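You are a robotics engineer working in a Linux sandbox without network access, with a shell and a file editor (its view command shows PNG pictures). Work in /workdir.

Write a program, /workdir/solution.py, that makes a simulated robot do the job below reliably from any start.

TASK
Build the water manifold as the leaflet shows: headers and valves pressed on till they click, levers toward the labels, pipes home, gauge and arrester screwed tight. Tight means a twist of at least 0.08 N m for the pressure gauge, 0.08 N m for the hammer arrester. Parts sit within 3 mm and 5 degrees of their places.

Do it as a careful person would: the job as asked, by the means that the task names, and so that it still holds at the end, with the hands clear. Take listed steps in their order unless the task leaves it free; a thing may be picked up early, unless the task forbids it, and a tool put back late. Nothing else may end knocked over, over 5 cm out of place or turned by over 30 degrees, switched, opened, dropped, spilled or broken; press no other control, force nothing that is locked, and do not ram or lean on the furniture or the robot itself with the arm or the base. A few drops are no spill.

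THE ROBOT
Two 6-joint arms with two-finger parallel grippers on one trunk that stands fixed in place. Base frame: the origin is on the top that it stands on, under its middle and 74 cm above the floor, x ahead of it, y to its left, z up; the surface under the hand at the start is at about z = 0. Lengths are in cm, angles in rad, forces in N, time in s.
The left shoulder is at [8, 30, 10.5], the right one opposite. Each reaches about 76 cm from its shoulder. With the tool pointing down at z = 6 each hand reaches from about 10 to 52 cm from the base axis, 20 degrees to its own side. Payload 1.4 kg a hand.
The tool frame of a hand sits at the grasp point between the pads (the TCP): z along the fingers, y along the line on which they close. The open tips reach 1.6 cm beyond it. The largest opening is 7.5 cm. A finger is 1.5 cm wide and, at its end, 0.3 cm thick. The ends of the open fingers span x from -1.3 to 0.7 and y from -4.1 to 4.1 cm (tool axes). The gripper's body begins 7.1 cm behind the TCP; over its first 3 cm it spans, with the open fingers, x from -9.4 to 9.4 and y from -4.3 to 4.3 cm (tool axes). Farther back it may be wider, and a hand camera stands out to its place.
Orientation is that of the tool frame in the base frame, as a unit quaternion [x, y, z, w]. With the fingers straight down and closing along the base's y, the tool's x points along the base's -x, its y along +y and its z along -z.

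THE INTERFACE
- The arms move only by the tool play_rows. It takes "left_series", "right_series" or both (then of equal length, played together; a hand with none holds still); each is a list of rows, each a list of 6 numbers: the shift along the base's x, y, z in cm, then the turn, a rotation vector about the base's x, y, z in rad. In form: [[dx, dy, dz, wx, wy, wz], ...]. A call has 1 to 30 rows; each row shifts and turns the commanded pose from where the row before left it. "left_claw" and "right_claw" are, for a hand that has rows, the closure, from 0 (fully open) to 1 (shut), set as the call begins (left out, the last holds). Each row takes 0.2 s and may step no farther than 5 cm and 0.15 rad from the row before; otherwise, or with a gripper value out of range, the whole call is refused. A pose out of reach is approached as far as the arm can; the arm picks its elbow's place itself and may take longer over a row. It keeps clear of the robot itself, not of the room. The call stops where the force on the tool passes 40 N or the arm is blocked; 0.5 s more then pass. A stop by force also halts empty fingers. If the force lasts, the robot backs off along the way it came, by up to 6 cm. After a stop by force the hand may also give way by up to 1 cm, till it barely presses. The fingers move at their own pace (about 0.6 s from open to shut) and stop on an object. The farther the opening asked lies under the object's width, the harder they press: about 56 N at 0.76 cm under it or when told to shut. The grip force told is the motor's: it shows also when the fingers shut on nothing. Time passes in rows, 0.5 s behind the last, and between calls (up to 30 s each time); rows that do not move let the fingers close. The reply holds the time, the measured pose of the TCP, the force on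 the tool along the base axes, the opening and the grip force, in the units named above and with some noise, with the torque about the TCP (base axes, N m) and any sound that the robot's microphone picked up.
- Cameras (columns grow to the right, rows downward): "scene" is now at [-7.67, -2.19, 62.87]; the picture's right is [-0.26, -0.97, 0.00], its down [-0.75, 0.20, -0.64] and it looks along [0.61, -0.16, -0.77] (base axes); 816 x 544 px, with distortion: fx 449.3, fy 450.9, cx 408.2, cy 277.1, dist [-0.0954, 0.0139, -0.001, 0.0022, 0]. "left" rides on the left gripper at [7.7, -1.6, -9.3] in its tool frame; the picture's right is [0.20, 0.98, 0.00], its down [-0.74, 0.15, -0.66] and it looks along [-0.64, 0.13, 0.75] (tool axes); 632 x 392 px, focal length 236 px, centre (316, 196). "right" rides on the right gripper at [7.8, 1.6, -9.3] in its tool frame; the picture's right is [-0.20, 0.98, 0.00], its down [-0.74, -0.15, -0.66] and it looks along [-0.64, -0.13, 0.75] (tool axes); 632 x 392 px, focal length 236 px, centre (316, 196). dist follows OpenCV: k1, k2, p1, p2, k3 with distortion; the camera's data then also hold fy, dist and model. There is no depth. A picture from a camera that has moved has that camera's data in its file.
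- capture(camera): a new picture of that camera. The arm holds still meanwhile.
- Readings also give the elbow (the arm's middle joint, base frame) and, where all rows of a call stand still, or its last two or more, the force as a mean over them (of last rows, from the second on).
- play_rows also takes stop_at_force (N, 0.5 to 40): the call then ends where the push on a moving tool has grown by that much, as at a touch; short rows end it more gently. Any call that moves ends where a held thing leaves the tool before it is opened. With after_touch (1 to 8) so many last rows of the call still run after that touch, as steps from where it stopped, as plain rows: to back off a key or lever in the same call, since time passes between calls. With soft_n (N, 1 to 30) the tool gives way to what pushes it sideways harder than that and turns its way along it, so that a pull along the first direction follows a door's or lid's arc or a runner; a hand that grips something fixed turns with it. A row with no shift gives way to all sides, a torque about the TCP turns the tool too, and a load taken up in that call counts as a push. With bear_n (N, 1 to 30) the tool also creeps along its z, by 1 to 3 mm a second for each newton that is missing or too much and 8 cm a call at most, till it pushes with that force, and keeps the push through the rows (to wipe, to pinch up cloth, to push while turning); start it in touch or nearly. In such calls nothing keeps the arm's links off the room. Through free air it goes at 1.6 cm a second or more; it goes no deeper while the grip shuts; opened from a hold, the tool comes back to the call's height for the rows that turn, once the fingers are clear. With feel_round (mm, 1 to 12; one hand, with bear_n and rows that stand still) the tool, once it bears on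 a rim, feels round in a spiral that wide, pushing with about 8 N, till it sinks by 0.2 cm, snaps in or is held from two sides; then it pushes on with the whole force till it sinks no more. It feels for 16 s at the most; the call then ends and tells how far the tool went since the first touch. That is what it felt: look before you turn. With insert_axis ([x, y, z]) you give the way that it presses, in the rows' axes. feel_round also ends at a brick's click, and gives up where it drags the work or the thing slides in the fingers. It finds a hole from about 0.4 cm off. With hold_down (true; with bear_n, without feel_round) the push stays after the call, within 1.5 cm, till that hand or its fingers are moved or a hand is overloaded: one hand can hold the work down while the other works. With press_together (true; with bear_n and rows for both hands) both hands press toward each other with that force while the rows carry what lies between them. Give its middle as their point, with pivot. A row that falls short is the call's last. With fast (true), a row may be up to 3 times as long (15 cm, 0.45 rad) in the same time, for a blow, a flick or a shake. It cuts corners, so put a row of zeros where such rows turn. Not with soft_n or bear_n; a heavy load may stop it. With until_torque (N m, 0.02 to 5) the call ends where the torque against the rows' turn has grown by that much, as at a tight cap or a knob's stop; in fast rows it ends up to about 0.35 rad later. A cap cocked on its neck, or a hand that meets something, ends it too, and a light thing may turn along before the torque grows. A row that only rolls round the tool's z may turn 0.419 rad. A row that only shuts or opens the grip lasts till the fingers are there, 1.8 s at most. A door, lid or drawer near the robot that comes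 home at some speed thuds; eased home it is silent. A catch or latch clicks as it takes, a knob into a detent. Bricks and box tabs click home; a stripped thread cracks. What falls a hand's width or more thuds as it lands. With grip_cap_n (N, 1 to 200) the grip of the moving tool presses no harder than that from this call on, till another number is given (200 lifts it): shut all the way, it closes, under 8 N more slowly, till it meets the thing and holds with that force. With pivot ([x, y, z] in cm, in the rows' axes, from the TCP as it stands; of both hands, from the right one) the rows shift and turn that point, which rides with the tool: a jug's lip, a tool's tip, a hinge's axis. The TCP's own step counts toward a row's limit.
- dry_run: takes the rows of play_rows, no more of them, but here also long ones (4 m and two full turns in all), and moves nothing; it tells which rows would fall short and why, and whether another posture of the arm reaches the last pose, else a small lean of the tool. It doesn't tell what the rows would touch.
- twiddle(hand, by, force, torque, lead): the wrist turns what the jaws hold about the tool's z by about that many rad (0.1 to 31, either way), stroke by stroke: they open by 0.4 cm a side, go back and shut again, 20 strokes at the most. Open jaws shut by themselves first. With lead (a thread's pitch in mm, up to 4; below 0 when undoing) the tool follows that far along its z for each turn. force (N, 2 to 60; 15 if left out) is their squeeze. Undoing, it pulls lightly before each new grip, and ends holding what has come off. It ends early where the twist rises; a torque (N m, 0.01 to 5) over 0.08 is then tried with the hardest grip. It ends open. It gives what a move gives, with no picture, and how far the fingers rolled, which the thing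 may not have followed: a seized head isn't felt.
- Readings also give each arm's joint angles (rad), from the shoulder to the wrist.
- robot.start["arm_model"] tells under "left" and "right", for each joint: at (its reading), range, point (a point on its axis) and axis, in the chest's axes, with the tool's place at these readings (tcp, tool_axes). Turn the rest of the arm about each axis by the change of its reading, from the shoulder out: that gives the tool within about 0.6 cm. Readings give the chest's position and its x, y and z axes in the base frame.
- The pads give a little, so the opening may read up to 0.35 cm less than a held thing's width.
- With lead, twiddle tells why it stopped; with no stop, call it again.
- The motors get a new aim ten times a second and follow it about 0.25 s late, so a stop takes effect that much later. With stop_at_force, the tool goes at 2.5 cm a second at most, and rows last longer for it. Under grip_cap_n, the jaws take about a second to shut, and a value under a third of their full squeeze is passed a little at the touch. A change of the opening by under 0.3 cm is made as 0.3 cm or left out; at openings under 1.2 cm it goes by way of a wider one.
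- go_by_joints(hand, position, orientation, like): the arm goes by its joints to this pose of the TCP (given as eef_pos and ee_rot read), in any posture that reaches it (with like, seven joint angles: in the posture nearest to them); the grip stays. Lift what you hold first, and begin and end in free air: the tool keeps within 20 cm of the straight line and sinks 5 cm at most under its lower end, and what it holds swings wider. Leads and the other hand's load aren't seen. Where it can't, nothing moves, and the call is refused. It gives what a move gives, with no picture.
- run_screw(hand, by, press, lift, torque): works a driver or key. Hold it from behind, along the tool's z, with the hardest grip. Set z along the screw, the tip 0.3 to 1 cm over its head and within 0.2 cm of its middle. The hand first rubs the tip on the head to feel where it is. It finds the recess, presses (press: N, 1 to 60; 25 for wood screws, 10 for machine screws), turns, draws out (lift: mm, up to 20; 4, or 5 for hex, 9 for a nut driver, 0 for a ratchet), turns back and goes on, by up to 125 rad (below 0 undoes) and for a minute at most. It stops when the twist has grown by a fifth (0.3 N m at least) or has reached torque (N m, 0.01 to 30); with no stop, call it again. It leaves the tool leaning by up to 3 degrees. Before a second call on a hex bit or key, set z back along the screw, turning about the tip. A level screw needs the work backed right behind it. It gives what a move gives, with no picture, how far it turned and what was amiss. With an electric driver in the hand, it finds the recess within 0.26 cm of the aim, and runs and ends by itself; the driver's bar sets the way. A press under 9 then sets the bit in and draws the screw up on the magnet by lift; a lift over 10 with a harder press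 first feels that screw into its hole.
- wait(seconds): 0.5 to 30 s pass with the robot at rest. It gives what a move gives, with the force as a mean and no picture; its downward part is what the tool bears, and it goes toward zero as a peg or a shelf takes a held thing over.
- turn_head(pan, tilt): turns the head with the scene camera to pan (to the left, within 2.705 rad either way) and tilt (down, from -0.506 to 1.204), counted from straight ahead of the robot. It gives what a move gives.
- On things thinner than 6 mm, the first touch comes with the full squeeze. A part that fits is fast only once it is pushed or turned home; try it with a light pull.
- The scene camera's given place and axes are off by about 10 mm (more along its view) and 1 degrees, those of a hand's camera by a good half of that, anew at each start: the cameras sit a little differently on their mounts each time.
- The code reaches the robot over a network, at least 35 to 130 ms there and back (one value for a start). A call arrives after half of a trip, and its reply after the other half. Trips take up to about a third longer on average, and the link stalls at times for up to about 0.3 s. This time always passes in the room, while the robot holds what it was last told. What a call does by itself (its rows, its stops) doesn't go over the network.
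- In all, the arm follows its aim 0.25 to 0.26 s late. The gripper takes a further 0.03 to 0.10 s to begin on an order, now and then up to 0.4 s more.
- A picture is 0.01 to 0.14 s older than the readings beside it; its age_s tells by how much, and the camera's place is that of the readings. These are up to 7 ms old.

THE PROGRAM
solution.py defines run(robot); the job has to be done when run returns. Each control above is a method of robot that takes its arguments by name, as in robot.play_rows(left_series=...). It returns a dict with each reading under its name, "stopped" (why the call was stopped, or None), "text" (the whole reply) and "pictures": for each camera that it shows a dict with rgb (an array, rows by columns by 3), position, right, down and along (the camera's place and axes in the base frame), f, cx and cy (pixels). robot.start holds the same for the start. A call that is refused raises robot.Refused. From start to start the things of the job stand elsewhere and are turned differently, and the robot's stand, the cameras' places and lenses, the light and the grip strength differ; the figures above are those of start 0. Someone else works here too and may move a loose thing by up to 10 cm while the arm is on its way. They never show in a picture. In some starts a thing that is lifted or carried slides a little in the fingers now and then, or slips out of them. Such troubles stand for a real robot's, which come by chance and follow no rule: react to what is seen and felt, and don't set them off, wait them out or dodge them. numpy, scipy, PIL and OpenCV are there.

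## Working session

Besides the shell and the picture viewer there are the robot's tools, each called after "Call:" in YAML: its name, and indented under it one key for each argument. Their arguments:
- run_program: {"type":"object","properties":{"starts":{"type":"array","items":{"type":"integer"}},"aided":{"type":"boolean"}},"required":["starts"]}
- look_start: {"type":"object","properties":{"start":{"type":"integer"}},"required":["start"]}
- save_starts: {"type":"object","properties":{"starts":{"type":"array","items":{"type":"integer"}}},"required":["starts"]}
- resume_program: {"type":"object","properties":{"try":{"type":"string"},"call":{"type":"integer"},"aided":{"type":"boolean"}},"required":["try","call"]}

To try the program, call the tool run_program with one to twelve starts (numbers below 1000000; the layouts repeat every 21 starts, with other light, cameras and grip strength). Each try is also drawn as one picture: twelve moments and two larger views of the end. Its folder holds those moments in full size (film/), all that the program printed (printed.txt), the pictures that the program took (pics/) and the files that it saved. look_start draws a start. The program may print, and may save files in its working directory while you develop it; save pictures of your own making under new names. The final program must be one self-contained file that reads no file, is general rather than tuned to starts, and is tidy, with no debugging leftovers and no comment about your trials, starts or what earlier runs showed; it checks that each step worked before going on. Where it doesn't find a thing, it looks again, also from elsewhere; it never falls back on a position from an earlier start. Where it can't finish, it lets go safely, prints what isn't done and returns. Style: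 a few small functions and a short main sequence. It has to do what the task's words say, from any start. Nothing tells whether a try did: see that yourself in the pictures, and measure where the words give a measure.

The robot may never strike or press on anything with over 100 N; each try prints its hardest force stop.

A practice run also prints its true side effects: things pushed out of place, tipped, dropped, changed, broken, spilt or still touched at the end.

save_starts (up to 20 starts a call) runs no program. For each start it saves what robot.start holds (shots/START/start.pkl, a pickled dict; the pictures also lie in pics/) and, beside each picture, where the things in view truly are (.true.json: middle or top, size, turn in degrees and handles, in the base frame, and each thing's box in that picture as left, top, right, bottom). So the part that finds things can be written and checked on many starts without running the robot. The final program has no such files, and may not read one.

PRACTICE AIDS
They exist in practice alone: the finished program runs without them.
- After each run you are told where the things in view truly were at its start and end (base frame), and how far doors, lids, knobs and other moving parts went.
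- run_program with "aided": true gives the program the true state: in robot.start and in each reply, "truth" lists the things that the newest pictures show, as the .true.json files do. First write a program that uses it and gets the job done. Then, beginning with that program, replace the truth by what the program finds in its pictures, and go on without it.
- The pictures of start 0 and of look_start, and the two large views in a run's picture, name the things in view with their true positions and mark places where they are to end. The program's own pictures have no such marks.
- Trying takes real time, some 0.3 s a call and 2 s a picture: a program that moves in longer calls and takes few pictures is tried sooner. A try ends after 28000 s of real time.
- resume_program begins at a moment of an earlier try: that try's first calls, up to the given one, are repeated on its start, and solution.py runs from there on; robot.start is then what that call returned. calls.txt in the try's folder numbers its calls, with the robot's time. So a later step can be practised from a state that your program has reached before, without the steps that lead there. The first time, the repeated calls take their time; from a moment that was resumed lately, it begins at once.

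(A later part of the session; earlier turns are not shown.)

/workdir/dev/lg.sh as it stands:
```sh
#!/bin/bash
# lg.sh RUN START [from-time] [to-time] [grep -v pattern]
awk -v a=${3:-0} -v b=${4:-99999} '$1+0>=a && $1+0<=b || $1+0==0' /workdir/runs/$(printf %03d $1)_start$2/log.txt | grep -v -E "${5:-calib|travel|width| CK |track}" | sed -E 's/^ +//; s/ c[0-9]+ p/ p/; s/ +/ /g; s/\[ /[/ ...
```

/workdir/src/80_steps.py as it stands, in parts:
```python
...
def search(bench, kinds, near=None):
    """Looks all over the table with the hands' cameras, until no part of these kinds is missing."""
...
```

```bash
cd /workdir; dev/lg.sh 22 13 470 500 'calib|travel|width| CK |track'; dev/lg.sh 22 13 860 890 'calib|travel|width| CK |track'; echo; dev/lg.sh 18 13 430 460
```

```text
471.3 p59 load [0.84, 0.84, 0.5, 0.51] 4 0.84 132 [0.03 0.02 -0.02|-0.1 0.4 0.4]
471.3 p59 held est-true [0.05 -0.26 -0.01] true [43.0, -12.9, 11.4] yaw -150.00 tilt 0
471.3 p59 lineup [0.19 0.07 0.03] [0.18 0.35 -0.16]
474.7 p59 settle right miss [0.02 -0.07 -0.03|0.0 -0.1 -0.0] F [-0.8, -0.1, -2.1] tare 0.43
474.7 p60 load [0.82, 0.77, 0.65, 0.42] 4 0.82 132 [0.01 0.01 -0.01|-0.0 0.2 0.2]
474.7 p60 held est-true [0.06 -0.18 0.05] true [42.8, -13.1, 11.3] yaw -150.00 tilt 1
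474.7 p60 lineup [0.03 -0.13 0.01] [0.12 0.03 -0.41]
478.2 p60 settle right miss [0.04 -0.02 -0.09|0.0 -0.1 -0.2] F [0.9, 0.2, -1.3] tare 0.34
478.2 p61 load [0.8, 0.72, 0.62, 0.48] 4 0.80 123 [0.00 -0.00 -0.00|0.0 0.0 0.0]
478.2 p61 held est-true [-0.03 -0.16 0.08] true [42.9, -13.0, 11.2] yaw -150.00 tilt 1
478.2 p61 lineup [0.08 -0.1 -0.08] [-0.15 -0.04 -0.22]
481.6 p61 settle right miss [0.13 0.10 0.07|0.1 -0.2 0.1] F [1.1, 0.7, -0.2] tare 0.14
481.6 p62 load [0.8, 0.8, 0.5, 0.45] 4 0.80 123 [0.01 0.00 -0.00|-0.0 0.2 0.1]
481.6 p62 held est-true [0.02 -0.16 0.05] true [42.9, -12.8, 11.4] yaw -150.00 tilt 1
481.6 p62 lineup [0.13 0.11 0.07] [0.12 0.11 -0.09]
485.0 p62 settle right miss [-0.09 -0.05 0.12|-0.0 0.0 -0.0] F [-1.3, 0.3, -1.0] tare 0.27
485.0 p63 load [0.8, 0.82, 0.61, 0.58] 4 0.80 123 [-0.02 -0.01 0.02|0.1 -0.2 -0.1]
485.0 p63 held est-true [-0. -0.12 0.01] true [42.7, -13.0, 11.5] yaw -150.00 tilt 1
485.0 p63 lineup [-0.07 -0.06 0.16] [-0.1 -0.22 0.02]
492.2 p63 after [0.08 -0.09 0.49] [-0.09 -0.19 -0.07] [-2.3, -1.4, -2.5]
494.6 p63 settle right miss [0.06 -0.09 0.28|-0.1 -0.2 -0.2] F [0.7, 0.2, 1.9] tare 0.27
494.6 p64 load [0.78, 0.77, 0.55, 0.49] 4 0.78 124 [0.05 0.01 -0.02|-0.1 0.5 0.1]
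494.6 p64 held est-true [0.03 -0.14 -0.02] true [42.8, -13.0, 10.3] yaw -150.00 tilt 0
494.6 p64 RESULT trem1.25 [0.01 -0.08 0.52] [-0.04 0.23 -0.23] dt 9.60
496.6 p65 load [0.82, 0.8, 0.69, 0.46] 4 0.82 123 [-0.00 0.00 0.00|-0.0 0.1 0.1]
496.6 p65 held est-true [-0.01 -0.1 0.05] true [43.1, -12.9, 11.6] yaw -150.00 tilt 1
496.6 p65 lineup [0.37 0.1 0.25] [0.26 -0.29 -0.27]
File "solution.py", line 1840, in run
try: _run(Spy(robot))
~~~~^^^^^^^^^^^^
File "solution.py", line 1739, in run
keep_at(bench, lambda: advance(bench, step), lambda: all(map(bench.done, step)), 16 * len(step))
~~~~~~~^^^^^^^^^^^^^^^^^^^^^^^^^^^^^^^^^^^^^^^^^^^^^^^^^^^^^^^^^^^^^^^^^^^^^^^^^^^^^^^^^^^^^^^^^
File "solution.py", line 1699, in keep_at
action()
~~~~~~^^
File "solution.py", line 1739, in <lambda>
keep_at(bench, lambda: advance(bench, step), lambda: all(map(bench.done, step)), 16 * len(step))
~~~~~~~^^^^^^^^^^^^^
File "solution.py", line 1831, in advance
n = len(b.mounted) - len(b.slack); _advance(b, step)
~~~~~~~~^^^^^^^^^
File "solution.py", line 1772, in g
t0 = _tm.process_time(); out = f(*a, **k); after(out, _tm.process_time() - t0, *a, **k); return out
~^^^^^^^^^
File "solution.py", line 1687, in advance
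return deliver(bench, arm, seats.get(arm.held.kind))
File "solution.py", line 1676, in deliver
return fit_on(bench, arm, move, seat) if move.final else put_down(bench, arm, move)
~~~~~~^^^^^^^^^^^^^^^^^^^^^^^^
File "solution.py", line 1877, in fit_on
raise KeyboardInterrupt
KeyboardInterrupt

861.3 p124 load [0.72, 0.71, 0.57, 0.44] 4 0.72 124 [-0.00 -0.02 0.01|0.1 -0.2 -0.3]
861.3 p124 held est-true [0.02 -0.18 -0.18] true [43.0, -12.7, 12.1] yaw -150.00 tilt 4
861.3 p124 lineup [0.17 0.29 0.56] [0.06 -1.21 0.67]
864.8 p124 settle right miss [-0.14 0.07 -0.02|0.1 -0.2 0.1] F [-1.2, -0.8, -1.7] tare 0.05
864.8 p125 load [0.68, 0.64, 0.41, 0.67] 4 0.68 126 [0.00 0.01 -0.00|-0.1 0.1 0.2]
864.8 p125 held est-true [0.1 -0.23 -0.07] true [42.7, -12.9, 11.4] yaw -151.00 tilt 5
864.8 p125 lineup [-0.17 0.13 -0.09] [0.44 0.17 0.05]
868.2 p125 settle right miss [0.01 0.12 -0.05|0.3 -0.1 0.1] F [-0.3, -0.3, -1.6] tare -0.14
868.2 p126 load [0.73, 0.69, 0.46, 0.7] 4 0.73 124 [-0.01 -0.01 0.01|0.0 -0.1 -0.1]
868.2 p126 held est-true [0.06 -0.21 -0.1 ] true [42.9, -12.9, 11.5] yaw -151.00 tilt 5
868.2 p126 lineup [0.02 0.08 -0.05] [0.18 -0.07 0.05]
876.9 p126 after [0.31 0. 0.84] [0.66 -0.88 -0.06] [-0.7, -0.2, 2.9]
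879.3 p126 settle right miss [0.28 0.02 0.70|0.7 -0.9 -0.1] F [-0.6, 0.3, 0.5] tare -0.14
879.3 p127 load [0.68, 0.62, 0.48, 0.73] 4 0.68 125 [0.01 0.00 0.01|-0.0 -0.0 -0.0]
879.3 p127 held est-true [-0. -0.17 -0.14] true [43.2, -13.0, 10.9] yaw -151.00 tilt 4
879.3 p127 RESULT trem1.7 [0.41 0.02 0.96] [0.71 -1.04 -0.25] dt 11.10
881.2 p127 Traceback (most recent call last):
File "solution.py", line 1840, in run
try: _run(Spy(robot))
~~~~^^^^^^^^^^^^
File "solution.py", line 1739, in run
keep_at(bench, lambda: advance(bench, step), lambda: all(map(bench.done, step)), 16 * len(step))
~~~~~~~^^^^^^^^^^^^^^^^^^^^^^^^^^^^^^^^^^^^^^^^^^^^^^^^^^^^^^^^^^^^^^^^^^^^^^^^^^^^^^^^^^^^^^^^^
File "solution.py", line 1699, in keep_at
action()
~~~~~~^^
File "solution.py", line 1739, in <lambda>
keep_at(bench, lambda: advance(bench, step), lambda: all(map(bench.done, step)), 16 * len(step))
~~~~~~~^^^^^^^^^^^^^
File "solution.py", line 1831, in advance
n = len(b.mounted) - len(b.slack); _advance(b, step)
~~~~~~~~^^^^^^^^^
File "solution.py", line 1772, in g
t0 = _tm.process_time(); out = f(*a, **k); after(out, _tm.process_time() - t0, *a, **k); return out
~^^^^^^^^^
File "solution.py", line 1687, in advance
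return deliver(bench, arm, seats.get(arm.held.kind))
File "solution.py", line 1676, in deliver
return fit_on(bench, arm, move, seat) if move.final else put_down(bench, arm, move)
~~~~~~^^^^^^^^^^^^^^^^^^^^^^^^
File "solution.py", line 1877, in fit_on
raise KeyboardInterrupt
KeyboardInterrupt

881.2 p127 cpu total 44.83

433.0 p53 load [0.82, 0.82, 0.87, 0.55] 4 0.82 130 [-0.01 -0.02 0.01|0.1 0.0 0.1]
433.0 p53 held est-true [-0. -0.31 0.04] true [43.0, -12.5, 13.6] yaw -149.00 tilt 1
433.0 p53 lineup [0.2 0.38 2.21] [-0.48 -0.29 -0.23]
436.4 p53 settle right miss [0.15 0.06 -0.17|-0.4 -0.2 -0.2] F [0.9, 1.3, -0.9] tare 1.22
436.4 p54 load [0.72, 0.67, 0.62, 0.57] 4 0.72 130 [0.02 -0.01 -0.00|0.1 0.3 0.1]
436.4 p54 held est-true [-0.02 -0.28 0.07] true [43.0, -12.9, 11.2] yaw -149.00 tilt 0
436.4 p54 lineup [0.15 -0.01 -0.11] [-0.4 -0.03 -0.28]
439.9 p54 settle right miss [0.00 0.10 -0.15|-0.0 -0.1 0.2] F [-0.1, 0.3, -2.1] tare 1.27
439.9 p55 load [0.74, 0.65, 0.59, 0.54] 4 0.74 130 [0.01 -0.00 0.00|0.1 0.1 0.1]
439.9 p55 held est-true [0.05 -0.28 0.07] true [42.8, -12.8, 11.2] yaw -149.00 tilt 0
439.9 p55 lineup [-0.01 0.11 -0.12] [0.07 0.29 0.01]
443.3 p55 settle right miss [0.11 0.08 0.04|0.2 -0.1 -0.0] F [0.8, 0.6, -1.4] tare 1.24
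443.3 p56 load [0.74, 0.71, 0.64, 0.53] 4 0.74 130 [-0.00 -0.00 -0.00|0.0 0.1 0.1]
443.3 p56 held est-true [0.06 -0.31 0.04] true [42.9, -12.8, 11.4] yaw -149.00 tilt 1
443.3 p56 lineup [0.08 0.12 0.05] [0.17 0.08 -0.15]
446.8 p56 settle right miss [-0.02 0.01 0.00|0.0 0.0 0.2] F [1.2, 1.6, -0.9] tare 1.24
446.8 p57 load [0.78, 0.67, 0.62, 0.57] 4 0.78 130 [-0.01 -0.00 0.00|0.0 -0.0 0.1]
446.8 p57 held est-true [0.09 -0.29 0.07] true [42.8, -12.9, 11.3] yaw -148.00 tilt 0
446.8 p57 lineup [0.01 0.03 0.01] [0.04 -0. 0.08]
450.2 p57 settle right miss [-0.23 -0.05 0.51|0.2 -0.0 0.0] F [0.9, 0.2, -0.4] tare 1.24
453.0 p57 settle right miss [-0.22 -0.08 0.93|0.2 -0.3 0.0] F [0.1, 1.7, 1.4] tare 1.24
453.0 p58 load [0.73, 0.73, 0.62, 0.63] 4 0.73 130 [0.02 0.00 -0.01|0.0 0.2 0.1]
453.0 p58 held est-true [0.04 -0.3 -0.01] true [42.6, -13.0, 10.8] yaw -149.00 tilt 1
453.0 p58 down [-0.21 -0.06 1.02] [0.26 0. -0.23] [0.1, 1.7, 1.4]
455.5 p58 SETBACK the hammer arrester didn't go in
456.3 p59 load [0.84, 0.84, 0.69, 0.54] 4 0.84 130 [-0.02 0.00 0.01|0.0 -0.2 0.1]
456.3 p59 held est-true [0.06 -0.27 -0.08] true [42.6, -13.0, 15.6] yaw -149.00 tilt 2
456.3 p59 PLAN hammer arrester [42.37 -13.24 15.52] right steps 1 h[0. 0. 4.8] w4.5/4.5 tilt 20->19 to [43. -13. 5.] up1 cost 0.0
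459.6 p60 load [0.82, 0.82, 0.62, 0.56] 4 0.82 130 [-0.00 -0.00 -0.00|0.1 -0.0 0.1]
459.6 p60 held est-true [0.01 -0.16 -0.09] true [42.7, -12.9, 14.6] yaw -149.00 tilt 2
459.6 p60 lineup [0.02 0.02 3.25] [0.6 -0.94 -0.43]
```

```bash
cd /workdir; dev/lg.sh 18 2 2221 2367 'calib|travel|width| CK |track|say|settle|^[^0-9]*$|File|\^|~' | grep -E '^[0-9]' | cut -c1-130; echo; grep -h -E "  down" runs/018_start*/log.txt | awk '{print}' | wc -l
```

```text
2221.4 p187 seen [0.95, 0.95, 0.94] [-0.02 -0.03 -0.01|0.3 0.5 0.3]
2221.4 p187 DONE blue lever valve true-seat [0.03 -0. 0.02] true [32.3, -17.7, 8.6] yaw -89.00 tilt 0 [5.2, 12.0]
2221.4 p187 PLAN red plastic pipe [48.32 -47.4 5.44] right steps 1 h[0. 0. 5.6] w3.1/3.6 tilt 30->27 to [44. -2. 10.] up1 cost 0.7
2231.5 p188 pre 0.63 [-0.18 -0.25 -0.03] [-0.97 -1.24 0.71]
2244.2 p189 load [0.86, 0.86, 0.82, 0.62] 4 0.86 102 [0.12 -0.07 -0.10|0.3 1.0 -0.8]
2244.2 p189 held est-true [-0.14 -0.16 0.02] true [48.2, -47.2, 9.1] yaw -90.00 tilt 1
2244.2 p189 PLAN red plastic pipe [48.56 -47.85 9.12] right steps 1 h[0. 0. 5.6] w3.6/3.6 tilt 31->28 to [44. -2. 10.] up1 cost 0.
2253.3 p190 load [0.89, 0.89, 0.85, 0.71] 4 0.89 102 [0.02 0.01 -0.07|-0.1 0.6 0.1]
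2253.3 p190 held est-true [-0.1 -0.18 -0.13] true [43.4, -1.0, 18.9] yaw -92.00 tilt 2
2253.3 p190 lineup [0.53 0.07 1.88] [-0.8 -0.65 1.81]
2256.4 p191 load [0.72, 0.73, 0.75, 0.71] 4 0.72 102 [-0.01 0.02 0.01|-0.2 0.1 0.3]
2256.4 p191 held est-true [-0.08 -0.12 -0.05] true [43.5, -1.2, 16.9] yaw -94.00 tilt 1
2256.4 p191 lineup [0.56 -0.21 -0.08] [-1.24 -0.91 0.78]
2259.5 p192 load [0.65, 0.65, 0.68, 0.62] 4 0.65 102 [0.03 0.03 0.02|-0.2 0.4 0.4]
2259.5 p192 held est-true [-0.05 -0.09 -0.08] true [43.3, -1.2, 16.9] yaw -94.00 tilt 1
2259.5 p192 lineup [0.33 -0.12 -0.11] [-0.51 -0.16 0.02]
2262.7 p193 load [0.91, 0.92, 0.76, 0.58] 4 0.91 96 [-0.20 -0.05 0.05|0.1 -0.8 -0.4]
2262.7 p193 held est-true [0.06 -0.06 0.03] true [43.0, -1.1, 16.8] yaw -95.00 tilt 0
2262.7 p193 lineup [0.18 -0.02 -0.09] [-0.02 -0.53 0.22]
2265.9 p194 load [0.85, 0.8, 0.64, 0.73] 4 0.85 95 [0.07 0.00 0.03|-0.1 0.5 0.1]
2265.9 p194 held est-true [0.06 0.01 -0.06] true [42.9, -1.1, 17.2] yaw -95.00 tilt 0
2265.9 p194 lineup [0.04 0.08 0.21] [0.24 0.14 -0. ]
2271.9 p195 load [0.6, 0.44, 0.59, 0.5] 4 0.60 94 [-0.07 -0.01 -0.00|-0.0 -0.0 -0.0]
2271.9 p195 held est-true [0.13 -0.01 -0.07] true [42.8, -1.1, 14.7] yaw -96.00 tilt 0
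2271.9 p195 down [0.07 0.09 0.29] [0.22 -0.03 0.34] [1.0, 0.7, 0.4]
2273.9 p195 press 5 [0.08 0.02 0.24] [0.13 -0.06 0.17] [2.0, 1.4, 5.8] 1.44
2275.6 p195 press 10 [-0. -0.07 0.1 ] [0.05 0.15 0.29] [-1.0, -0.3, 7.4] 1.46
2277.2 p195 press 15 [-0.2 -0.16 -0.04] [0.08 0.52 0.31] [-1.7, -1.1, 11.1] 1.44
2278.8 p195 press 20 [-0.28 -0.21 -0.48] [0.02 0.77 0.29] [-0.4, -1.2, 15.1] 1.46
2280.1 p195 unloaded [0.12 -0.1 -0.1 ] [0.62 -0.06 0.18] [-1.1, 0.0, -0.4] 1.46
2284.1 p196 seen [0.94, 0.94, 0.94] [0.02 0.03 -0.24|0.0 0.1 -0.1]
2284.1 p196 DONE red plastic pipe true-seat [0. -0. -0.05] true [42.8, -1.2, 14.3] yaw -96.00 tilt 0 [9.8, 18.8]
2296.2 p197 update blue plas [41.2 -47.7 5.4] 0.94; red plast [48.3 -41.6 5.4] 0.82; blue plas [41.2 -41.8 5.4] 0.91; blue plas [4
2296.2 p197 PLAN red plastic pipe [48.34 -41.57 5.43] right steps 1 h[0. 0. 7.4] w3.6/3.6 tilt 27->27 to [44. -7. 10.] up1 cost 0.
2307.6 p198 pre 0.74 [0.06 0.06 -0.01] [-1.95 0.14 -0.73]
2320.3 p199 load [0.91, 0.82, 0.81, 0.85] 4 0.91 90 [-0.03 -0.06 -0.01|0.2 -0.1 -0.4]
2320.3 p199 held est-true [-0.09 -0.27 0.04] true [47.9, -40.9, 9.0] yaw -90.00 tilt 1
2320.3 p199 PLAN red plastic pipe [48.41 -41.64 9.04] right steps 1 h[0. 0. 7.4] w3.6/3.6 tilt 26->27 to [44. -7. 10.] up1 cost 0.
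2328.0 p200 load [0.92, 0.93, 0.58, 0.83] 4 0.92 88 [-0.03 0.00 0.07|-0.1 -0.4 0.1]
2328.0 p200 held est-true [0. -0.04 -0.15] true [42.8, -6.6, 18.7] yaw -56.00 tilt 1
2328.0 p200 lineup [-0.01 0.17 1.64] [1.12 -0.93 0.81]
2331.2 p201 load [0.84, 0.8, 0.62, 0.8] 4 0.84 88 [0.11 -0.01 0.20|-0.0 -0.1 -0.1]
2331.2 p201 held est-true [0.03 -0.13 -0.3 ] true [42.9, -6.5, 16.6] yaw -57.00 tilt 1
2331.2 p201 lineup [0.06 0.07 -0.63] [0.03 0.06 0.25]
2334.3 p202 load [0.89, 0.95, 0.62, 0.62] 4 0.89 85 [-0.17 -0.02 0.15|-0.0 -1.1 -0.1]
2334.3 p202 held est-true [0.17 -0.03 -0.46] true [42.8, -6.6, 17.6] yaw -56.00 tilt 0
2334.3 p202 lineup [0.21 0.14 0.21] [0.77 -1.41 0.21]
2337.7 p203 load [0.86, 0.91, 0.58, 0.77] 4 0.86 84 [-0.01 0.00 0.01|-0.0 -0.1 0.1]
2337.7 p203 held est-true [0.19 -0.02 -0.43] true [42.6, -6.7, 17.9] yaw -56.00 tilt 1
2337.7 p203 lineup [-0. 0.03 0.55] [0.53 -0.79 0.14]
2340.8 p204 load [0.85, 0.84, 0.62, 0.79] 4 0.85 85 [0.02 0.01 -0.02|-0.1 0.2 0.1]
2340.8 p204 held est-true [0.18 -0.07 -0.48] true [42.6, -6.6, 17.3] yaw -55.00 tilt 2
2340.8 p204 lineup [-0.15 0.04 -0.07] [0.17 0.41 0.01]
2344.0 p205 load [0.87, 0.85, 0.62, 0.65] 4 0.87 83 [-0.02 -0.00 -0.03|-0.0 -0.0 0.0]
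2344.0 p205 held est-true [0.19 -0.08 -0.5 ] true [42.7, -6.7, 17.5] yaw -55.00 tilt 2
2344.0 p205 lineup [-0.01 -0.01 0.11] [0.1 0.12 0.03]
2349.9 p206 load [0.89, 0.89, 0.77, 0.61] 4 0.89 85 [0.05 -0.00 -0.10|0.0 0.6 -0.0]
2349.9 p206 held est-true [0.26 -0.03 -0.55] true [42.3, -6.9, 16.5] yaw -54.00 tilt 1
2349.9 p206 down [-0.29 -0.15 1.74] [0.56 -0.79 -0.04] [-2.0, -2.9, 2.4]
2351.9 p206 press 5 [-0.14 -0.03 1.7 ] [0.91 -1.37 -0.1 ] [-1.2, -0.4, 8.5] 1.44
2353.5 p206 press 10 [-0.2 -0.06 1.68] [0.9 -1.25 -0.2 ] [-0.3, -0.9, 7.1] 1.44
2355.1 p206 press 15 [-0.33 -0.05 1.55] [0.74 -1.03 -0.25] [-0.2, 0.2, 14.8] 1.44
2356.8 p206 press 20 [-0.46 -0.13 1.43] [0.62 -0.57 -0.26] [0.6, 0.6, 17.5] 1.44
2358.4 p206 press 25 [-0.55 -0.15 0.9 ] [0.35 0.08 -0.28] [-0.6, -1.0, 21.1] 1.44
2360.1 p206 press 30 [-0.5 -0.06 0.6 ] [0.15 0.52 -0.43] [1.1, 0.5, 27.2] 1.46
2361.7 p206 press 34 [3.03 1.83 -1.47] [2.13 -2.73 -0.81] [11.0, 4.5, 19.9] 1.49
2365.5 p206 SETBACK stopped in row 2 (right hand): the force on the tool passed its limit at 50 N (the readings are from after the
2366.3 p207 load [0.23, 0.15, 0.14, 0.25] 20 0.38 42 [-7.90 0.01 -1.35|-0.0 -54.8 -0.1]
2366.3 p207 held est-true [3.22 1.53 -3.17] true [43.7, -6.2, 17.3] yaw -73.00 tilt 133
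2366.3 p207 PLAN red plastic pipe [48.03 -5.09 14.13] right steps 1 h[0. 0. 7.4] w3.6/3.6 tilt 21->29 to [44. -7. 10.] up1 cost 0.

96
```

```bash
cd /workdir; cat > dev/dn.py <<'E'
import re,sys,glob,collections
R=collections.defaultdict(list)
for f in sorted(glob.glob('runs/%03d_start*/log.txt'%int(sys.argv[1]))):
    kind=None;cur=None
    for l in open(f):
        m=re.search(r'PLAN (\w+) (\w+) (\w*)',l)
        if m: kind=(m.group(3) or m.group(2))
        m=re.search(r' down \[(.*?)\]',l)
        if m: cur=[float(x) for x in m.group(1).split()]; pr=[]
        m=re.search(r' press (\d+) \[(.*?)\]',l)
        if m and cur: pr.append(int(m.group(1)))
        if cur and ('SETBACK' in l or 'DONE' in l):
            R[kind].append('%.2f%s%s'%(cur[2],'+' if 'DONE' in l else '-',pr[-1] if pr else '')); cur=None
for k,v in R.items(): print(k,' '.join(v))
E
python3 dev/dn.py 18
cat > dev/tm.py <<'E'
import re,sys,collections
C=collections.Counter();N=collections.Counter();last=0
for l in open('runs/%03d_start%s/log.txt'%(int(sys.argv[1]),sys.argv[2])):
    w=l.split()
    try:t=float(w[0])
    except: continue
    if t>float(sys.argv[3]):break
    C[w[3]]+=t-last;N[w[3]]+=1;last=t
print([(k,round(v),N[k]) for k,v in C.most_common(12)])
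E
python3 dev/tm.py 18 2 2290; tail -1 runs/018_start2/log.txt
```

```text
header 0.79- 0.93+25 0.04+25 0.09+20 0.05+25 1.96-34 0.67+25 0.05+25 0.50+25 0.07+25 1.92-37 0.69+25 0.62+25 0.49+25 0.07+25 0.21+25 1.00+25 0.08+25 0.10+30
arrester 0.51+ 0.81- 0.80- 0.80- 0.54+ 0.52+ 1.02- 1.02- 1.03- 1.03- 1.03- 1.03- 1.03- 0.51+ 0.55+ 0.50+ 1.03- 1.05- 0.55+ 0.54+
gauge 0.52+ 0.89- 0.93- 0.92- 0.92- 0.93- 0.72+ 0.90- 0.47+ 0.88- 0.36+ 0.87- 0.86- 0.49+ 0.90- 0.90- 0.90- 0.89- 0.89- 0.89- 0.37+ 0.88- 0.50+
valve 1.02+20 0.81+20 1.29+25 0.98+20 0.64+20 0.91+25 0.69+20 0.90+25 0.88+25 1.31+20 1.14+20 2.18- 0.74+20 0.79+20 0.74+25 0.68+20
pipe 0.29+20 1.74-34 -0.35-34 -0.37-34 -0.16-34 -0.45-34 -0.01-34 0.21-34 0.12-34 0.22-34 -0.08-34 -0.11-34 -0.14-34 0.03-37 0.06-34 2.04- 0.08-37 0.38-37
[('say', 1964, 674), ('travel', 222, 104), ('settle', 58, 217), ('width', 37, 146), ('CK', 3, 40), ('track', 2, 135), ('update', 0, 17), ('mount', 0, 2), ('calib', 0, 14), ('STOCK', 0, 1), ('PLAN', 0, 59), ('pre', 0, 30)]
3018.5 c1382 p296 cpu total 482.57
```

```bash
cd /workdir; dev/lg.sh 18 2 2785 2890 'calib|travel|width| CK |track|stops so|settle|lineup' | grep -E '^[0-9]' | cut -c1-140
```

```text
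2792.1 p264 update 
2792.1 p264 PLAN blue plastic pipe [41.21 -41.78 5.44] right steps 1 h[0. 0. 5.6] w3.6/3.6 tilt 25->27 to [34. -1. 10.] up1 cost 0.5
2800.3 p265 pre 0.74 [-0.04 -0.01 -0.02] [1.35 -0.24 0.89]
2810.3 p266 load [0.74, 0.63, 0.7, 0.51] 4 0.74 93 [-0.29 -0.01 0.09|-0.2 -1.4 0.0]
2810.3 p266 held est-true [-0.2 -0.29 0.07] true [40.9, -41.1, 9.2] yaw -92.00 tilt 1
2810.3 p266 PLAN blue plastic pipe [41.29 -41.77 9.27] right steps 1 h[0. 0. 5.6] w3.6/3.6 tilt 25->25 to [34. -1. 10.] up1 cost 0.0
2820.4 p267 load [0.93, 0.93, 0.73, 0.63] 4 0.93 92 [0.00 0.01 -0.02|-0.1 0.3 0.2]
2820.4 p267 held est-true [0.01 -0.07 0.12] true [32.7, -1.0, 18.0] yaw -74.00 tilt 1
2823.8 p268 load [0.89, 0.89, 0.77, 0.58] 4 0.89 92 [0.03 0.01 -0.00|-0.1 0.6 0.1]
2823.8 p268 held est-true [-0.01 -0.11 0.06] true [32.8, -1.2, 17.0] yaw -75.00 tilt 0
2827.2 p269 load [0.87, 0.87, 0.69, 0.66] 4 0.87 91 [0.03 0.01 -0.01|-0.1 0.5 0.1]
2827.2 p269 held est-true [0.03 -0.11 0.08] true [32.9, -1.2, 16.5] yaw -75.00 tilt 0
2830.6 p270 load [0.91, 0.91, 0.89, 0.75] 4 0.91 92 [-0.02 -0.01 0.01|0.0 0.3 -0.1]
2830.6 p270 held est-true [0.05 -0.02 0.04] true [32.8, -1.2, 17.0] yaw -76.00 tilt 1
2836.8 p271 load [0.66, 0.55, 0.42, 0.59] 4 0.66 89 [-0.05 -0.03 0.01|0.1 -0.0 -0.2]
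2836.8 p271 held est-true [0.07 0.01 0.06] true [32.7, -1.2, 14.3] yaw -75.00 tilt 1
2836.8 p271 down [-0.04 0. 0.03] [-0.21 0.13 0.29] [0.8, -1.0, -0.2]
2839.0 p271 press 5 [0. -0.03 -0.01] [-0.27 0.18 0.18] [0.6, 0.5, 4.9] 1.42
2840.6 p271 press 10 [-0.04 -0.07 -0.09] [-0.17 0.34 0.08] [0.0, -0.1, 8.6] 1.42
2842.2 p271 press 15 [-0.15 -0.06 -0.16] [-0.25 0.44 0.3 ] [0.7, 0.1, 14.4] 1.44
2843.8 p271 press 20 [-0.33 -0.18 -0.27] [-0.31 0.66 0.31] [0.2, -1.0, 17.5] 1.44
2845.4 p271 press 25 [-0.42 -0.32 -0.8 ] [-0.66 1.17 0.25] [-0.2, -1.9, 20.9] 1.42
2847.0 p271 press 30 [-0.53 -0.34 -0.96] [-0.83 1.39 0.2 ] [1.3, -1.0, 28.3] 1.44
2848.6 p271 press 34 [-0.59 -0.33 -1.03] [-0.99 1.58 0.18] [0.4, 1.0, 33.2] 1.44
2850.2 p271 press 37 [-0.59 -0.35 -1.07] [-0.89 1.61 0.21] [2.0, -0.1, 35.4] 1.44
2854.3 p271 SETBACK stopped in row 4 (right hand): the arm was blocked; the commanded pose is now the measured one
2855.1 p272 load [0.93, 0.93, 0.8, 0.7] 4 0.93 90 [0.04 0.00 -0.03|-0.0 0.4 0.0]
2855.1 p272 held est-true [0.07 -0.05 0.01] true [32.7, -1.2, 18.6] yaw -76.00 tilt 2
2855.1 p272 PLAN blue plastic pipe [33.95 -1.51 18.61] right steps 1 h[0. 0. 5.6] w3.6/3.6 tilt 28->28 to [34. -1. 10.] up1 cost 0.0
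2858.2 p273 load [0.92, 0.92, 0.9, 0.66] 4 0.92 90 [0.00 -0.00 -0.01|-0.0 0.2 0.0]
2858.2 p273 held est-true [0.07 -0. -0.02] true [32.7, -1.1, 18.6] yaw -77.00 tilt 2
2861.6 p274 load [0.91, 0.91, 0.78, 0.52] 4 0.91 90 [0.01 0.01 -0.00|-0.1 0.3 0.1]
2861.6 p274 held est-true [0.07 -0.01 0.1 ] true [32.8, -1.0, 16.7] yaw -77.00 tilt 2
2864.9 p275 load [0.91, 0.91, 0.9, 0.76] 4 0.91 90 [0.01 0.01 -0.02|-0.0 0.3 0.1]
2864.9 p275 held est-true [0.15 -0.09 0.03] true [32.7, -1.1, 16.9] yaw -77.00 tilt 2
2868.3 p276 load [0.96, 0.96, 0.86, 0.7] 4 0.96 89 [-0.00 -0.00 0.00|0.0 0.1 -0.0]
2868.3 p276 held est-true [0.13 -0.05 0.04] true [32.7, -1.2, 16.8] yaw -78.00 tilt 2
2871.7 p277 load [0.95, 0.95, 0.82, 0.77] 4 0.95 88 [-0.03 0.01 0.01|-0.0 0.1 0.1]
2871.7 p277 held est-true [0.13 -0.04 0.08] true [32.7, -1.2, 16.9] yaw -80.00 tilt 3
2877.8 p278 load [0.65, 0.51, 0.47, 0.59] 4 0.65 88 [-0.02 -0.03 0.02|0.1 -0.0 -0.2]
2877.8 p278 held est-true [0.16 -0.06 0.07] true [32.7, -1.2, 14.3] yaw -80.00 tilt 2
2877.8 p278 down [-0.07 -0.04 0.06] [-0.22 0.35 0.36] [0.0, -0.9, -0.9]
2880.0 p278 press 5 [-0.1 -0.06 -0. ] [-0.25 0.41 0.18] [0.8, 0.9, 6.9] 1.44
2881.6 p278 press 10 [-0.13 -0.11 -0.05] [-0.5 0.83 0.25] [0.9, -0.6, 9.5] 1.44
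2883.2 p278 press 15 [-0.23 -0.18 -0.18] [-0.45 1.22 0.16] [-0.1, -2.4, 12.1] 1.44
2884.8 p278 press 20 [-0.33 -0.3 -0.25] [-0.51 1.43 0.17] [-0.5, -1.5, 18.4] 1.44
2886.4 p278 press 25 [-0.5 -0.41 -0.74] [-0.92 2.19 0.09] [-0.1, -0.9, 22.1] 1.44
2888.0 p278 press 30 [-0.51 -0.43 -0.97] [-0.9 2.56 0.11] [0.3, -0.5, 27.0] 1.44
2889.7 p278 press 34 [-0.52 -0.46 -1.03] [-1.17 2.73 0.06] [1.2, 0.6, 33.3] 1.44
```

```bash
cd /workdir; awk '$1>2265 && $1<2285 || $1>2828 && $1<2856' runs/018_start2/log.txt | grep say | sed 's/ \/ stops so far: [0-9]*//' | grep -v "say [a-z_]* stops so far: [0-9]*$" | cut -c1-250; cat runs/018_start*/log.txt | grep -o "heard[^/]*" | sort | uniq -c | sort -rn | head -12; ls start0/pics runs/018_start2 | head -12
```

```text
2278.8 c953 p195    say play_rows heard: snap
2830.6 c1273 p269    say play_rows stops so far: 13, the hardest at 50 N
2833.9 c1275 p270    say play_rows stops so far: 13, the hardest at 50 N
2836.8 c1276 p270    say play_rows stops so far: 13, the hardest at 50 N
2839.0 c1278 p271    say play_rows stops so far: 13, the hardest at 50 N
2840.6 c1279 p271    say play_rows stops so far: 13, the hardest at 50 N
2842.2 c1280 p271    say play_rows stops so far: 13, the hardest at 50 N
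2843.8 c1281 p271    say play_rows stops so far: 13, the hardest at 50 N
2845.4 c1282 p271    say play_rows stops so far: 13, the hardest at 50 N
2847.0 c1283 p271    say play_rows stops so far: 13, the hardest at 50 N
2848.6 c1284 p271    say play_rows stops so far: 13, the hardest at 50 N
2850.2 c1285 p271    say play_rows stops so far: 13, the hardest at 50 N
2851.4 c1286 p271    say play_rows stops so far: 14, the hardest at 50 N / stopped in row 4 (right hand): the arm was blocked; the commanded pose is now the measured one
2852.3 c1287 p271    say go_by_joints stops so far: 14, the hardest at 50 N
2854.3 c1288 p271    say play_rows stops so far: 14, the hardest at 50 N
2855.1 c1289 p271    say play_rows stops so far: 14, the hardest at 50 N
     18 heard: snap 
     14 heard: snap
      3 heard: thud 
      2 heard: pop 
runs/018_start2:
calls.txt
ck100.pkl
ck1240.pkl
ck1255.pkl
ck1380.pkl
ck159.pkl
ck164.pkl
ck200.pkl
ck203.pkl
ck222.pkl
ck244.pkl
```

```bash
cd /workdir; python3 - <<'E'
import pickle,cv2,numpy as np
ims=[]
for k in (194,195,270,271):
    d=pickle.load(open('runs/018_start2/view%03d.pkl'%k,'rb')); im=d['rgb'][60:392,120:520]; ims.append(im)
    print(k,[(t['name'],t['centre'],t['foot_top_z']) for t in d['truth'] if 'pipe' in t['name'] or 'valve' in t['name']])
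cv2.imwrite('/tmp/a.png',np.vstack([np.hstack(ims[:2]),np.hstack(ims[2:])])[...,::-1])
E
```

```text
194 [('blue plastic pipe', [40.8, -35.0, 5.4], [0.9, 9.9]), ('blue plastic pipe', [40.8, -41.0, 5.4], [0.9, 9.9]), ('blue plastic pipe', [40.8, -47.0, 5.4], [0.9, 9.9]), ('white plastic pipe', [47.8, -35.0, 5.4], [0.9, 9.9]), ('red plastic pipe', [47.8, -41.0, 5.4], [0.9, 9.9]), ('red plastic pipe', [42.9, -1.1, 17.2], [12.7, 21.7]), ('blue lever valve', [32.3, -17.7, 8.6], [5.2, 12.0]), ('blue lever valve', [32.3, -1.2, 8.6], [5.2, 12.0]), ('blue lever valve', [32.3, -12.2, 8.6], [5.2, 12.0]), ('blue lever valve', [32.3, -6.7, 8.6], [5.2, 12.0]), ('red lever valve', [42.3, -6.7, 8.6], [5.2, 12.0]), ('red lever valve', [42.4, -1.1, 9.0], [5.6, 12.5])]
195 [('blue plastic pipe', [40.8, -35.0, 5.4], [0.9, 9.9]), ('blue plastic pipe', [40.8, -41.0, 5.4], [0.9, 9.9]), ('blue plastic pipe', [40.8, -47.0, 5.4], [0.9, 9.9]), ('white plastic pipe', [47.8, -35.0, 5.4], [0.9, 9.9]), ('red plastic pipe', [47.8, -41.0, 5.4], [0.9, 9.9]), ('red plastic pipe', [42.8, -1.1, 14.7], [10.2, 19.2]), ('blue lever valve', [32.3, -17.7, 8.6], [5.2, 12.0]), ('blue lever valve', [32.3, -1.2, 8.6], [5.2, 12.0]), ('blue lever valve', [32.3, -12.2, 8.6], [5.2, 12.0]), ('blue lever valve', [32.3, -6.7, 8.6], [5.2, 12.0]), ('red lever valve', [42.3, -6.7, 8.6], [5.2, 12.0]), ('red lever valve', [42.3, -1.1, 9.0], [5.6, 12.4])]
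270 [('blue plastic pipe', [40.8, -35.0, 5.4], [0.9, 9.9]), ('blue plastic pipe', [32.8, -1.2, 17.0], [12.5, 21.5]), ('blue plastic pipe', [40.8, -47.0, 5.4], [0.9, 9.9]), ('white plastic pipe', [47.8, -35.0, 5.4], [0.9, 9.9]), ('red plastic pipe', [22.3, -11.5, 1.7], [0.7, 2.7]), ('red plastic pipe', [42.8, -1.2, 14.3], [9.8, 18.8]), ('blue lever valve', [32.3, -17.7, 8.6], [5.2, 12.0]), ('blue lever valve', [32.3, -1.2, 8.6], [5.2, 12.0]), ('blue lever valve', [32.3, -12.2, 8.6], [5.2, 12.0]), ('blue lever valve', [32.3, -6.7, 8.6], [5.2, 12.0]), ('red lever valve', [42.3, -6.7, 8.6], [5.2, 12.0]), ('red lever valve', [42.3, -1.2, 8.6], [5.2, 12.0])]
271 [('blue plastic pipe', [40.8, -35.0, 5.4], [0.9, 9.9]), ('blue plastic pipe', [32.7, -1.2, 14.3], [9.8, 18.8]), ('blue plastic pipe', [40.8, -47.0, 5.4], [0.9, 9.9]), ('white plastic pipe', [47.8, -35.0, 5.4], [0.9, 9.9]), ('red plastic pipe', [22.3, -11.5, 1.7], [0.7, 2.7]), ('red plastic pipe', [42.8, -1.2, 14.3], [9.8, 18.8]), ('blue lever valve', [32.3, -17.7, 8.6], [5.2, 12.0]), ('blue lever valve', [32.3, -1.2, 8.6], [5.2, 12.0]), ('blue lever valve', [32.3, -12.2, 8.6], [5.2, 12.0]), ('blue lever valve', [32.3, -6.7, 8.6], [5.2, 12.0]), ('red lever valve', [42.3, -6.7, 8.6], [5.2, 12.0]), ('red lever valve', [42.3, -1.2, 8.6], [5.2, 12.0])]
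```

View /tmp/a.png

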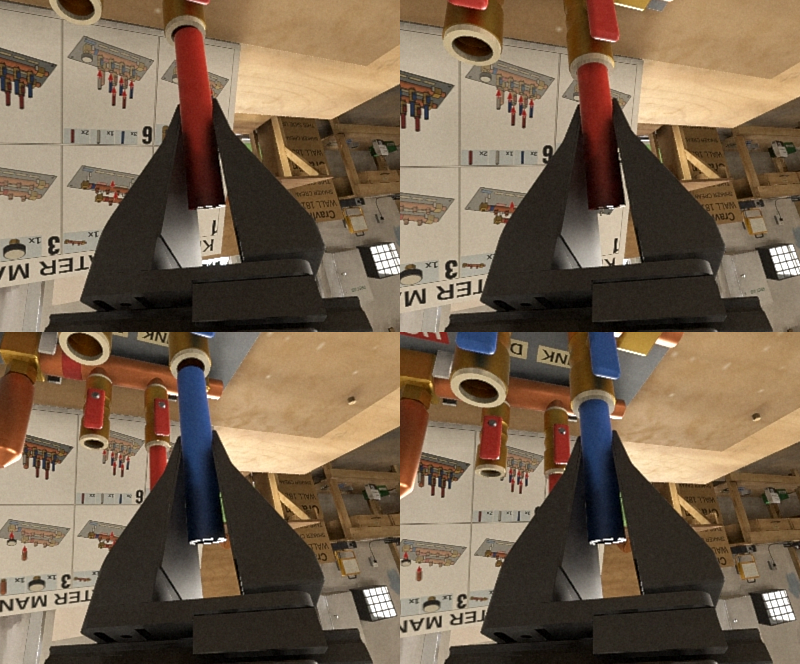

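```bash
cd /workdir; grep -h -B1 DONE runs/018_start*/log.txt | grep -v "^--" | paste - - | grep -E "valve|header" | sed -E 's/ c[0-9]+ p[0-9]+//g; s/ +/ /g; s/seen \[[^]]*\]//; s/true \[.*yaw/yaw/; s/lever valve|water header//' | cut -c1-140; grep -H "pop" runs/018_start*/log.txt | cut -c1-120
```

```text
 287.4  [-0.04 -0.12 0.16|-0.6 0.2 -0.1]	 287.4 DONE hot  true-seat [-0. 0. 0.] yaw -90.00 tilt 0 [1.8, 7.4]
 371.5  [-0.06 0.03 -0.02|-0.1 0.3 -0.0]	 371.5 DONE cold  true-seat [-0. 0. 0.] yaw -90.00 tilt 0 [1.8, 7.4]
 231.8  [-0.03 0.06 -0.02|-0.1 0.3 0.0]	 231.8 DONE hot  true-seat [0. 0. 0.] yaw -90.00 tilt 0 [1.8, 7.4]
 293.2  [-0.02 0.04 0.05|0.1 -0.0 -0.1]	 293.2 DONE cold  true-seat [0. 0. 0.] yaw -90.00 tilt 0 [1.8, 7.4]
1244.2  [-0.07 -0.01 0.11|-0.2 0.5 -0.0]	1244.2 DONE red  true-seat [ 0.03 -0. 0.02] yaw -91.00 tilt 1 [5.2, 12.1]
 548.4  [0.01 0.09 -0.05|0.5 0.5 -0.4]	 548.4 DONE hot  true-seat [-0. 0. 0.] yaw -90.00 tilt 0 [1.8, 7.4]
 623.4  [-0.06 0.06 0.03|0.2 0.1 -0.0]	 623.4 DONE cold  true-seat [-0. 0. 0.] yaw -90.00 tilt 0 [1.8, 7.4]
 264.9  [-0.04 0.06 -0.04|-0.2 0.2 -0.0]	 264.9 DONE hot  true-seat [-0. 0. 0.] yaw -90.00 tilt 0 [1.8, 7.4]
 338.3  [-0.05 0.02 -0.04|0.0 0.3 -0.1]	 338.3 DONE cold  true-seat [-0. 0. 0.] yaw -90.00 tilt 0 [1.8, 7.4]
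1413.4  [-0.08 -0.01 0.11|-0.7 0.7 -0.3]	1413.4 DONE red  true-seat [0.03 0.1 0.02] yaw -89.00 tilt 1 [5.2, 12.1]
1599.3  [0.00 -0.06 0.03|0.3 -0.0 -0.2]	1599.3 DONE red  true-seat [-0.07 -0. 0.02] yaw -89.00 tilt 0 [5.2, 12.0]
 377.1  [0.01 0.06 -0.05|-0.5 0.2 0.0]	 377.1 DONE hot  true-seat [0. 0. 0.] yaw -90.00 tilt 0 [1.8, 7.4]
 462.5  [-0.04 0.05 0.03|0.2 -0.1 -0.0]	 462.5 DONE cold  true-seat [0. 0. 0.] yaw -90.00 tilt 0 [1.8, 7.4]
1403.4  [-0.06 -0.01 0.51|-0.0 0.4 -1.2]	1403.4 DONE red  true-seat [ 0.03 -0. 0.52] yaw -91.00 tilt 1 [5.6, 12.5]
1641.5  [-0.00 -0.03 0.01|0.5 -0.1 -0.2]	1641.5 DONE red  true-seat [ 0.03 -0. 0.02] yaw -89.00 tilt 1 [5.2, 12.0]
1782.5  [-0.02 -0.00 0.07|-0.5 0.2 -0.5]	1782.5 DONE blue  true-seat [0.03 0.1 0.02] yaw -90.00 tilt 0 [5.2, 12.0]
1871.7  [-0.01 0.03 0.03|0.1 0.2 -0.4]	1871.7 DONE blue  true-seat [ 0.03 -0. 0.02] yaw -90.00 tilt 0 [5.2, 12.0]
2038.8  [-0.01 0.00 0.03|0.3 0.3 -0.3]	2038.8 DONE blue  true-seat [ 0.03 -0. 0.02] yaw -90.00 tilt 0 [5.2, 12.0]
2221.4  [-0.02 -0.03 -0.01|0.3 0.5 0.3]	2221.4 DONE blue  true-seat [ 0.03 -0. 0.02] yaw -89.00 tilt 0 [5.2, 12.0]
 398.6  [-0.01 0.05 -0.03|-0.2 -0.0 -0.2]	 398.6 DONE hot  true-seat [-0. 0. 0.] yaw -90.00 tilt 0 [1.8, 7.4]
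 471.0  [-0.04 0.04 0.04|0.1 -0.1 0.0]	 471.0 DONE cold  true-seat [-0. 0. 0.] yaw -90.00 tilt 0 [1.8, 7.4]
1664.5  [-0.02 0.01 0.07|-0.7 -0.1 1.1]	1664.5 DONE red  true-seat [0.03 0.1 0.02] yaw -89.00 tilt 1 [5.2, 12.1]
1908.1  [0.03 -0.05 -0.03|0.4 -0.6 -0.5]	1908.1 DONE red  true-seat [-0.07 -0. 0.02] yaw -90.00 tilt 1 [5.2, 12.1]
1999.2  [-0.01 0.07 0.04|0.3 0.2 -0.7]	1999.2 DONE blue  true-seat [-0.07 -0. 0.02] yaw -90.00 tilt 0 [5.2, 12.0]
2360.9  [-0.08 -0.01 0.11|-0.4 0.7 0.9]	2360.9 DONE blue  true-seat [0.03 0.1 0.02] yaw -89.00 tilt 1 [5.2, 12.1]
2540.4  [-0.01 -0.02 0.06|0.6 -0.0 -0.1]	2540.4 DONE blue  true-seat [-0.07 -0. 0.02] yaw -89.00 tilt 1 [5.2, 12.1]
 224.6  [-0.04 0.03 -0.02|-0.1 0.2 0.1]	 224.6 DONE hot  true-seat [0. 0. 0.] yaw -90.00 tilt 0 [1.8, 7.4]
 345.7  [-0.08 0.02 -0.04|-0.1 0.3 0.0]	 345.7 DONE cold  true-seat [0. 0. 0.] yaw -90.00 tilt 0 [1.8, 7.4]
 325.5  [-0.03 0.05 -0.04|-0.1 0.4 -0.1]	 325.5 DONE hot  true-seat [0. 0. 0.] yaw -90.00 tilt 0 [1.8, 7.4]
 401.1  [-0.06 0.02 -0.04|-0.1 0.3 -0.0]	 401.1 DONE cold  true-seat [0. 0. 0.] yaw -90.00 tilt 0 [1.8, 7.4]
1230.5  [-0.03 -0.00 0.11|-0.1 0.1 -1.3]	1230.5 DONE red  true-seat [0.03 0.1 0.02] yaw -91.00 tilt 0 [5.2, 12.1]
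runs/018_start12/log.txt: 762.1 c345 p94    say play_rows heard: pop / stops so far: 1
runs/018_start2/log.txt: 788.2 c331 p71    say play_rows heard: pop / stops so far: 1
```

```bash
cd /workdir; dev/lg.sh 18 2 1385 1404 'calib|travel| CK |track|stops so far: [0-9]+$|lineup|settle' | grep -E '^[0-9]' | cut -c1-150; echo; dev/lg.sh 18 12 700 800 'calib|travel| CK |track|say play_rows stops so far: [0-9]+$|lineup|settle' | grep -E '^[0-9]' | cut -c1-150 | tail -32
```

```text
1390.9 p116 load [0.78, 0.78, 0.4, 0.4] 4 0.78 165 [-0.05 -0.01 0.02|0.2 -0.6 0.3]
1390.9 p116 held est-true [-0.11 0.27 -0.13] true [42.4, -1.1, 9.5] yaw -91.00 tilt 1
1390.9 p116 down [-0.1 -0.01 0.98] [-0.42 -0.5 -0.39] [-2.5, 1.4, 1.0]
1393.1 p116 press 5 [-0.14 -0.01 0.83] [-0.36 -0.36 -0.48] [1.4, -2.3, 6.7] 2.35
1394.7 p116 press 10 [-0.27 -0.05 0.66] [-0.22 0.01 -0.56] [0.2, -1.1, 8.8] 2.35
1396.3 p116 press 15 [-0.4 0.04 0.41] [0.13 0.6 -0.59] [0.1, -0.9, 13.9] 2.35
1397.9 p116 press 20 [-0.56 0.06 0.1 ] [0.23 1.08 -0.55] [-2.6, 3.1, 15.8] 2.35
1399.1 p116 unloaded [-0.17 -0.04 0.56] [-0.05 0.01 -0.29] [-4.2, 4.1, -4.9] 2.35
1400.9 p116 width 4.32 -> 4.34 grip 0.20
1403.4 p117 seen [0.92, 0.94, 0.94] [-0.06 -0.01 0.51|-0.0 0.4 -1.2]
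1403.4 p117 DONE red lever valve true-seat [0.03 -0. 0.52] true [42.3, -1.2, 9.1] yaw -91.00 tilt 1 [5.6, 12.5]

706.2 p86 held est-true [0.07 -0.05 0.09] true [22.3, -5.3, 9.6] yaw 129.00 tilt 0
706.2 p86 PLAN hammer arrester [22.1 -4.79 9.69] right steps 1 h[0. 0. 4.8] w4.5/4.5 tilt 19->19 to [43. -12. 5.] up1 cost 0.0
712.3 p87 load [0.84, 0.83, 0.65, 0.37] 4 0.84 122 [0.00 0.01 -0.00|-0.1 0.1 -0.1]
712.3 p87 held est-true [-0.03 -0.3 -0. ] true [43.0, -12.9, 13.4] yaw 128.00 tilt 0
715.7 p88 load [0.7, 0.58, 0.56, 0.47] 4 0.70 125 [0.03 0.01 -0.01|-0.1 0.3 -0.0]
715.7 p88 held est-true [0.01 -0.33 0.03] true [42.8, -13.1, 11.1] yaw 129.00 tilt 0
719.1 p89 load [0.71, 0.71, 0.54, 0.55] 4 0.71 125 [0.01 0.00 -0.00|-0.1 0.2 -0.1]
719.1 p89 held est-true [0. -0.17 0.02] true [42.8, -13.1, 11.5] yaw 128.00 tilt 0
722.5 p90 load [0.7, 0.68, 0.41, 0.56] 4 0.70 118 [-0.00 0.02 -0.00|-0.1 -0.0 0.1]
722.5 p90 held est-true [-0.07 -0.12 0.06] true [42.8, -13.2, 11.4] yaw 128.00 tilt 0
725.9 p91 load [0.66, 0.64, 0.52, 0.43] 4 0.66 118 [0.01 -0.00 0.00|0.0 0.1 -0.1]
725.9 p91 held est-true [-0.04 -0.1 -0.04] true [42.7, -13.1, 11.4] yaw 128.00 tilt 0
729.2 p92 load [0.69, 0.55, 0.48, 0.47] 4 0.69 119 [-0.01 0.00 -0.00|-0.1 0.0 0.0]
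729.2 p92 held est-true [-0.1 -0.09 0.03] true [42.9, -13.0, 11.5] yaw 128.00 tilt 1
735.4 p93 load [0.63, 0.47, 0.46, 0.49] 4 0.63 119 [0.02 -0.00 -0.00|-0.0 0.3 -0.0]
735.4 p93 held est-true [-0.11 -0.06 -0.04] true [42.8, -13.0, 10.3] yaw 128.00 tilt 0
735.4 p93 down [-0.07 -0.02 0.52] [0.21 0.15 -0.19] [1.0, -0.1, 2.5]
738.7 p93 width 4.48 -> 4.48 grip 0.10
740.5 p94 seen [0.68, 0.68, 0.68] [0.00 -0.05 0.42|0.2 0.3 0.6]
740.5 p94 DONE hammer arrester true-seat [0. -0. 0.5] true [42.8, -13.0, 10.3] yaw 128.00 tilt 0 [5.6, 15.0]
742.8 p94 width 4.80 -> 4.78 grip 0.10
752.8 p94 say play_rows right hand out of reach, approached as far as the arm can: row 11 (row 11: joint 4 at its end (1 is at the shoulder); short by
753.7 p94 say go_by_joints stops so far: 1
753.7 p94 SETBACK the arm is out of reach
754.6 p94 width 4.80 -> 4.78 grip 0.00
762.1 p94 say play_rows heard: pop / stops so far: 1
775.9 p94 idle [0.19, 0.25, 0.02, 0.07, 0.02, 0.07]
788.0 p94 width 0 -> 2.40 grip 59.10
790.8 p94 twist 0.06 0.70 2.40
793.8 p94 twist 0.11 1.40 2.40
796.5 p94 twist 0.06 2.10 2.40
799.1 p94 twist 0.09 2.73 2.40
```

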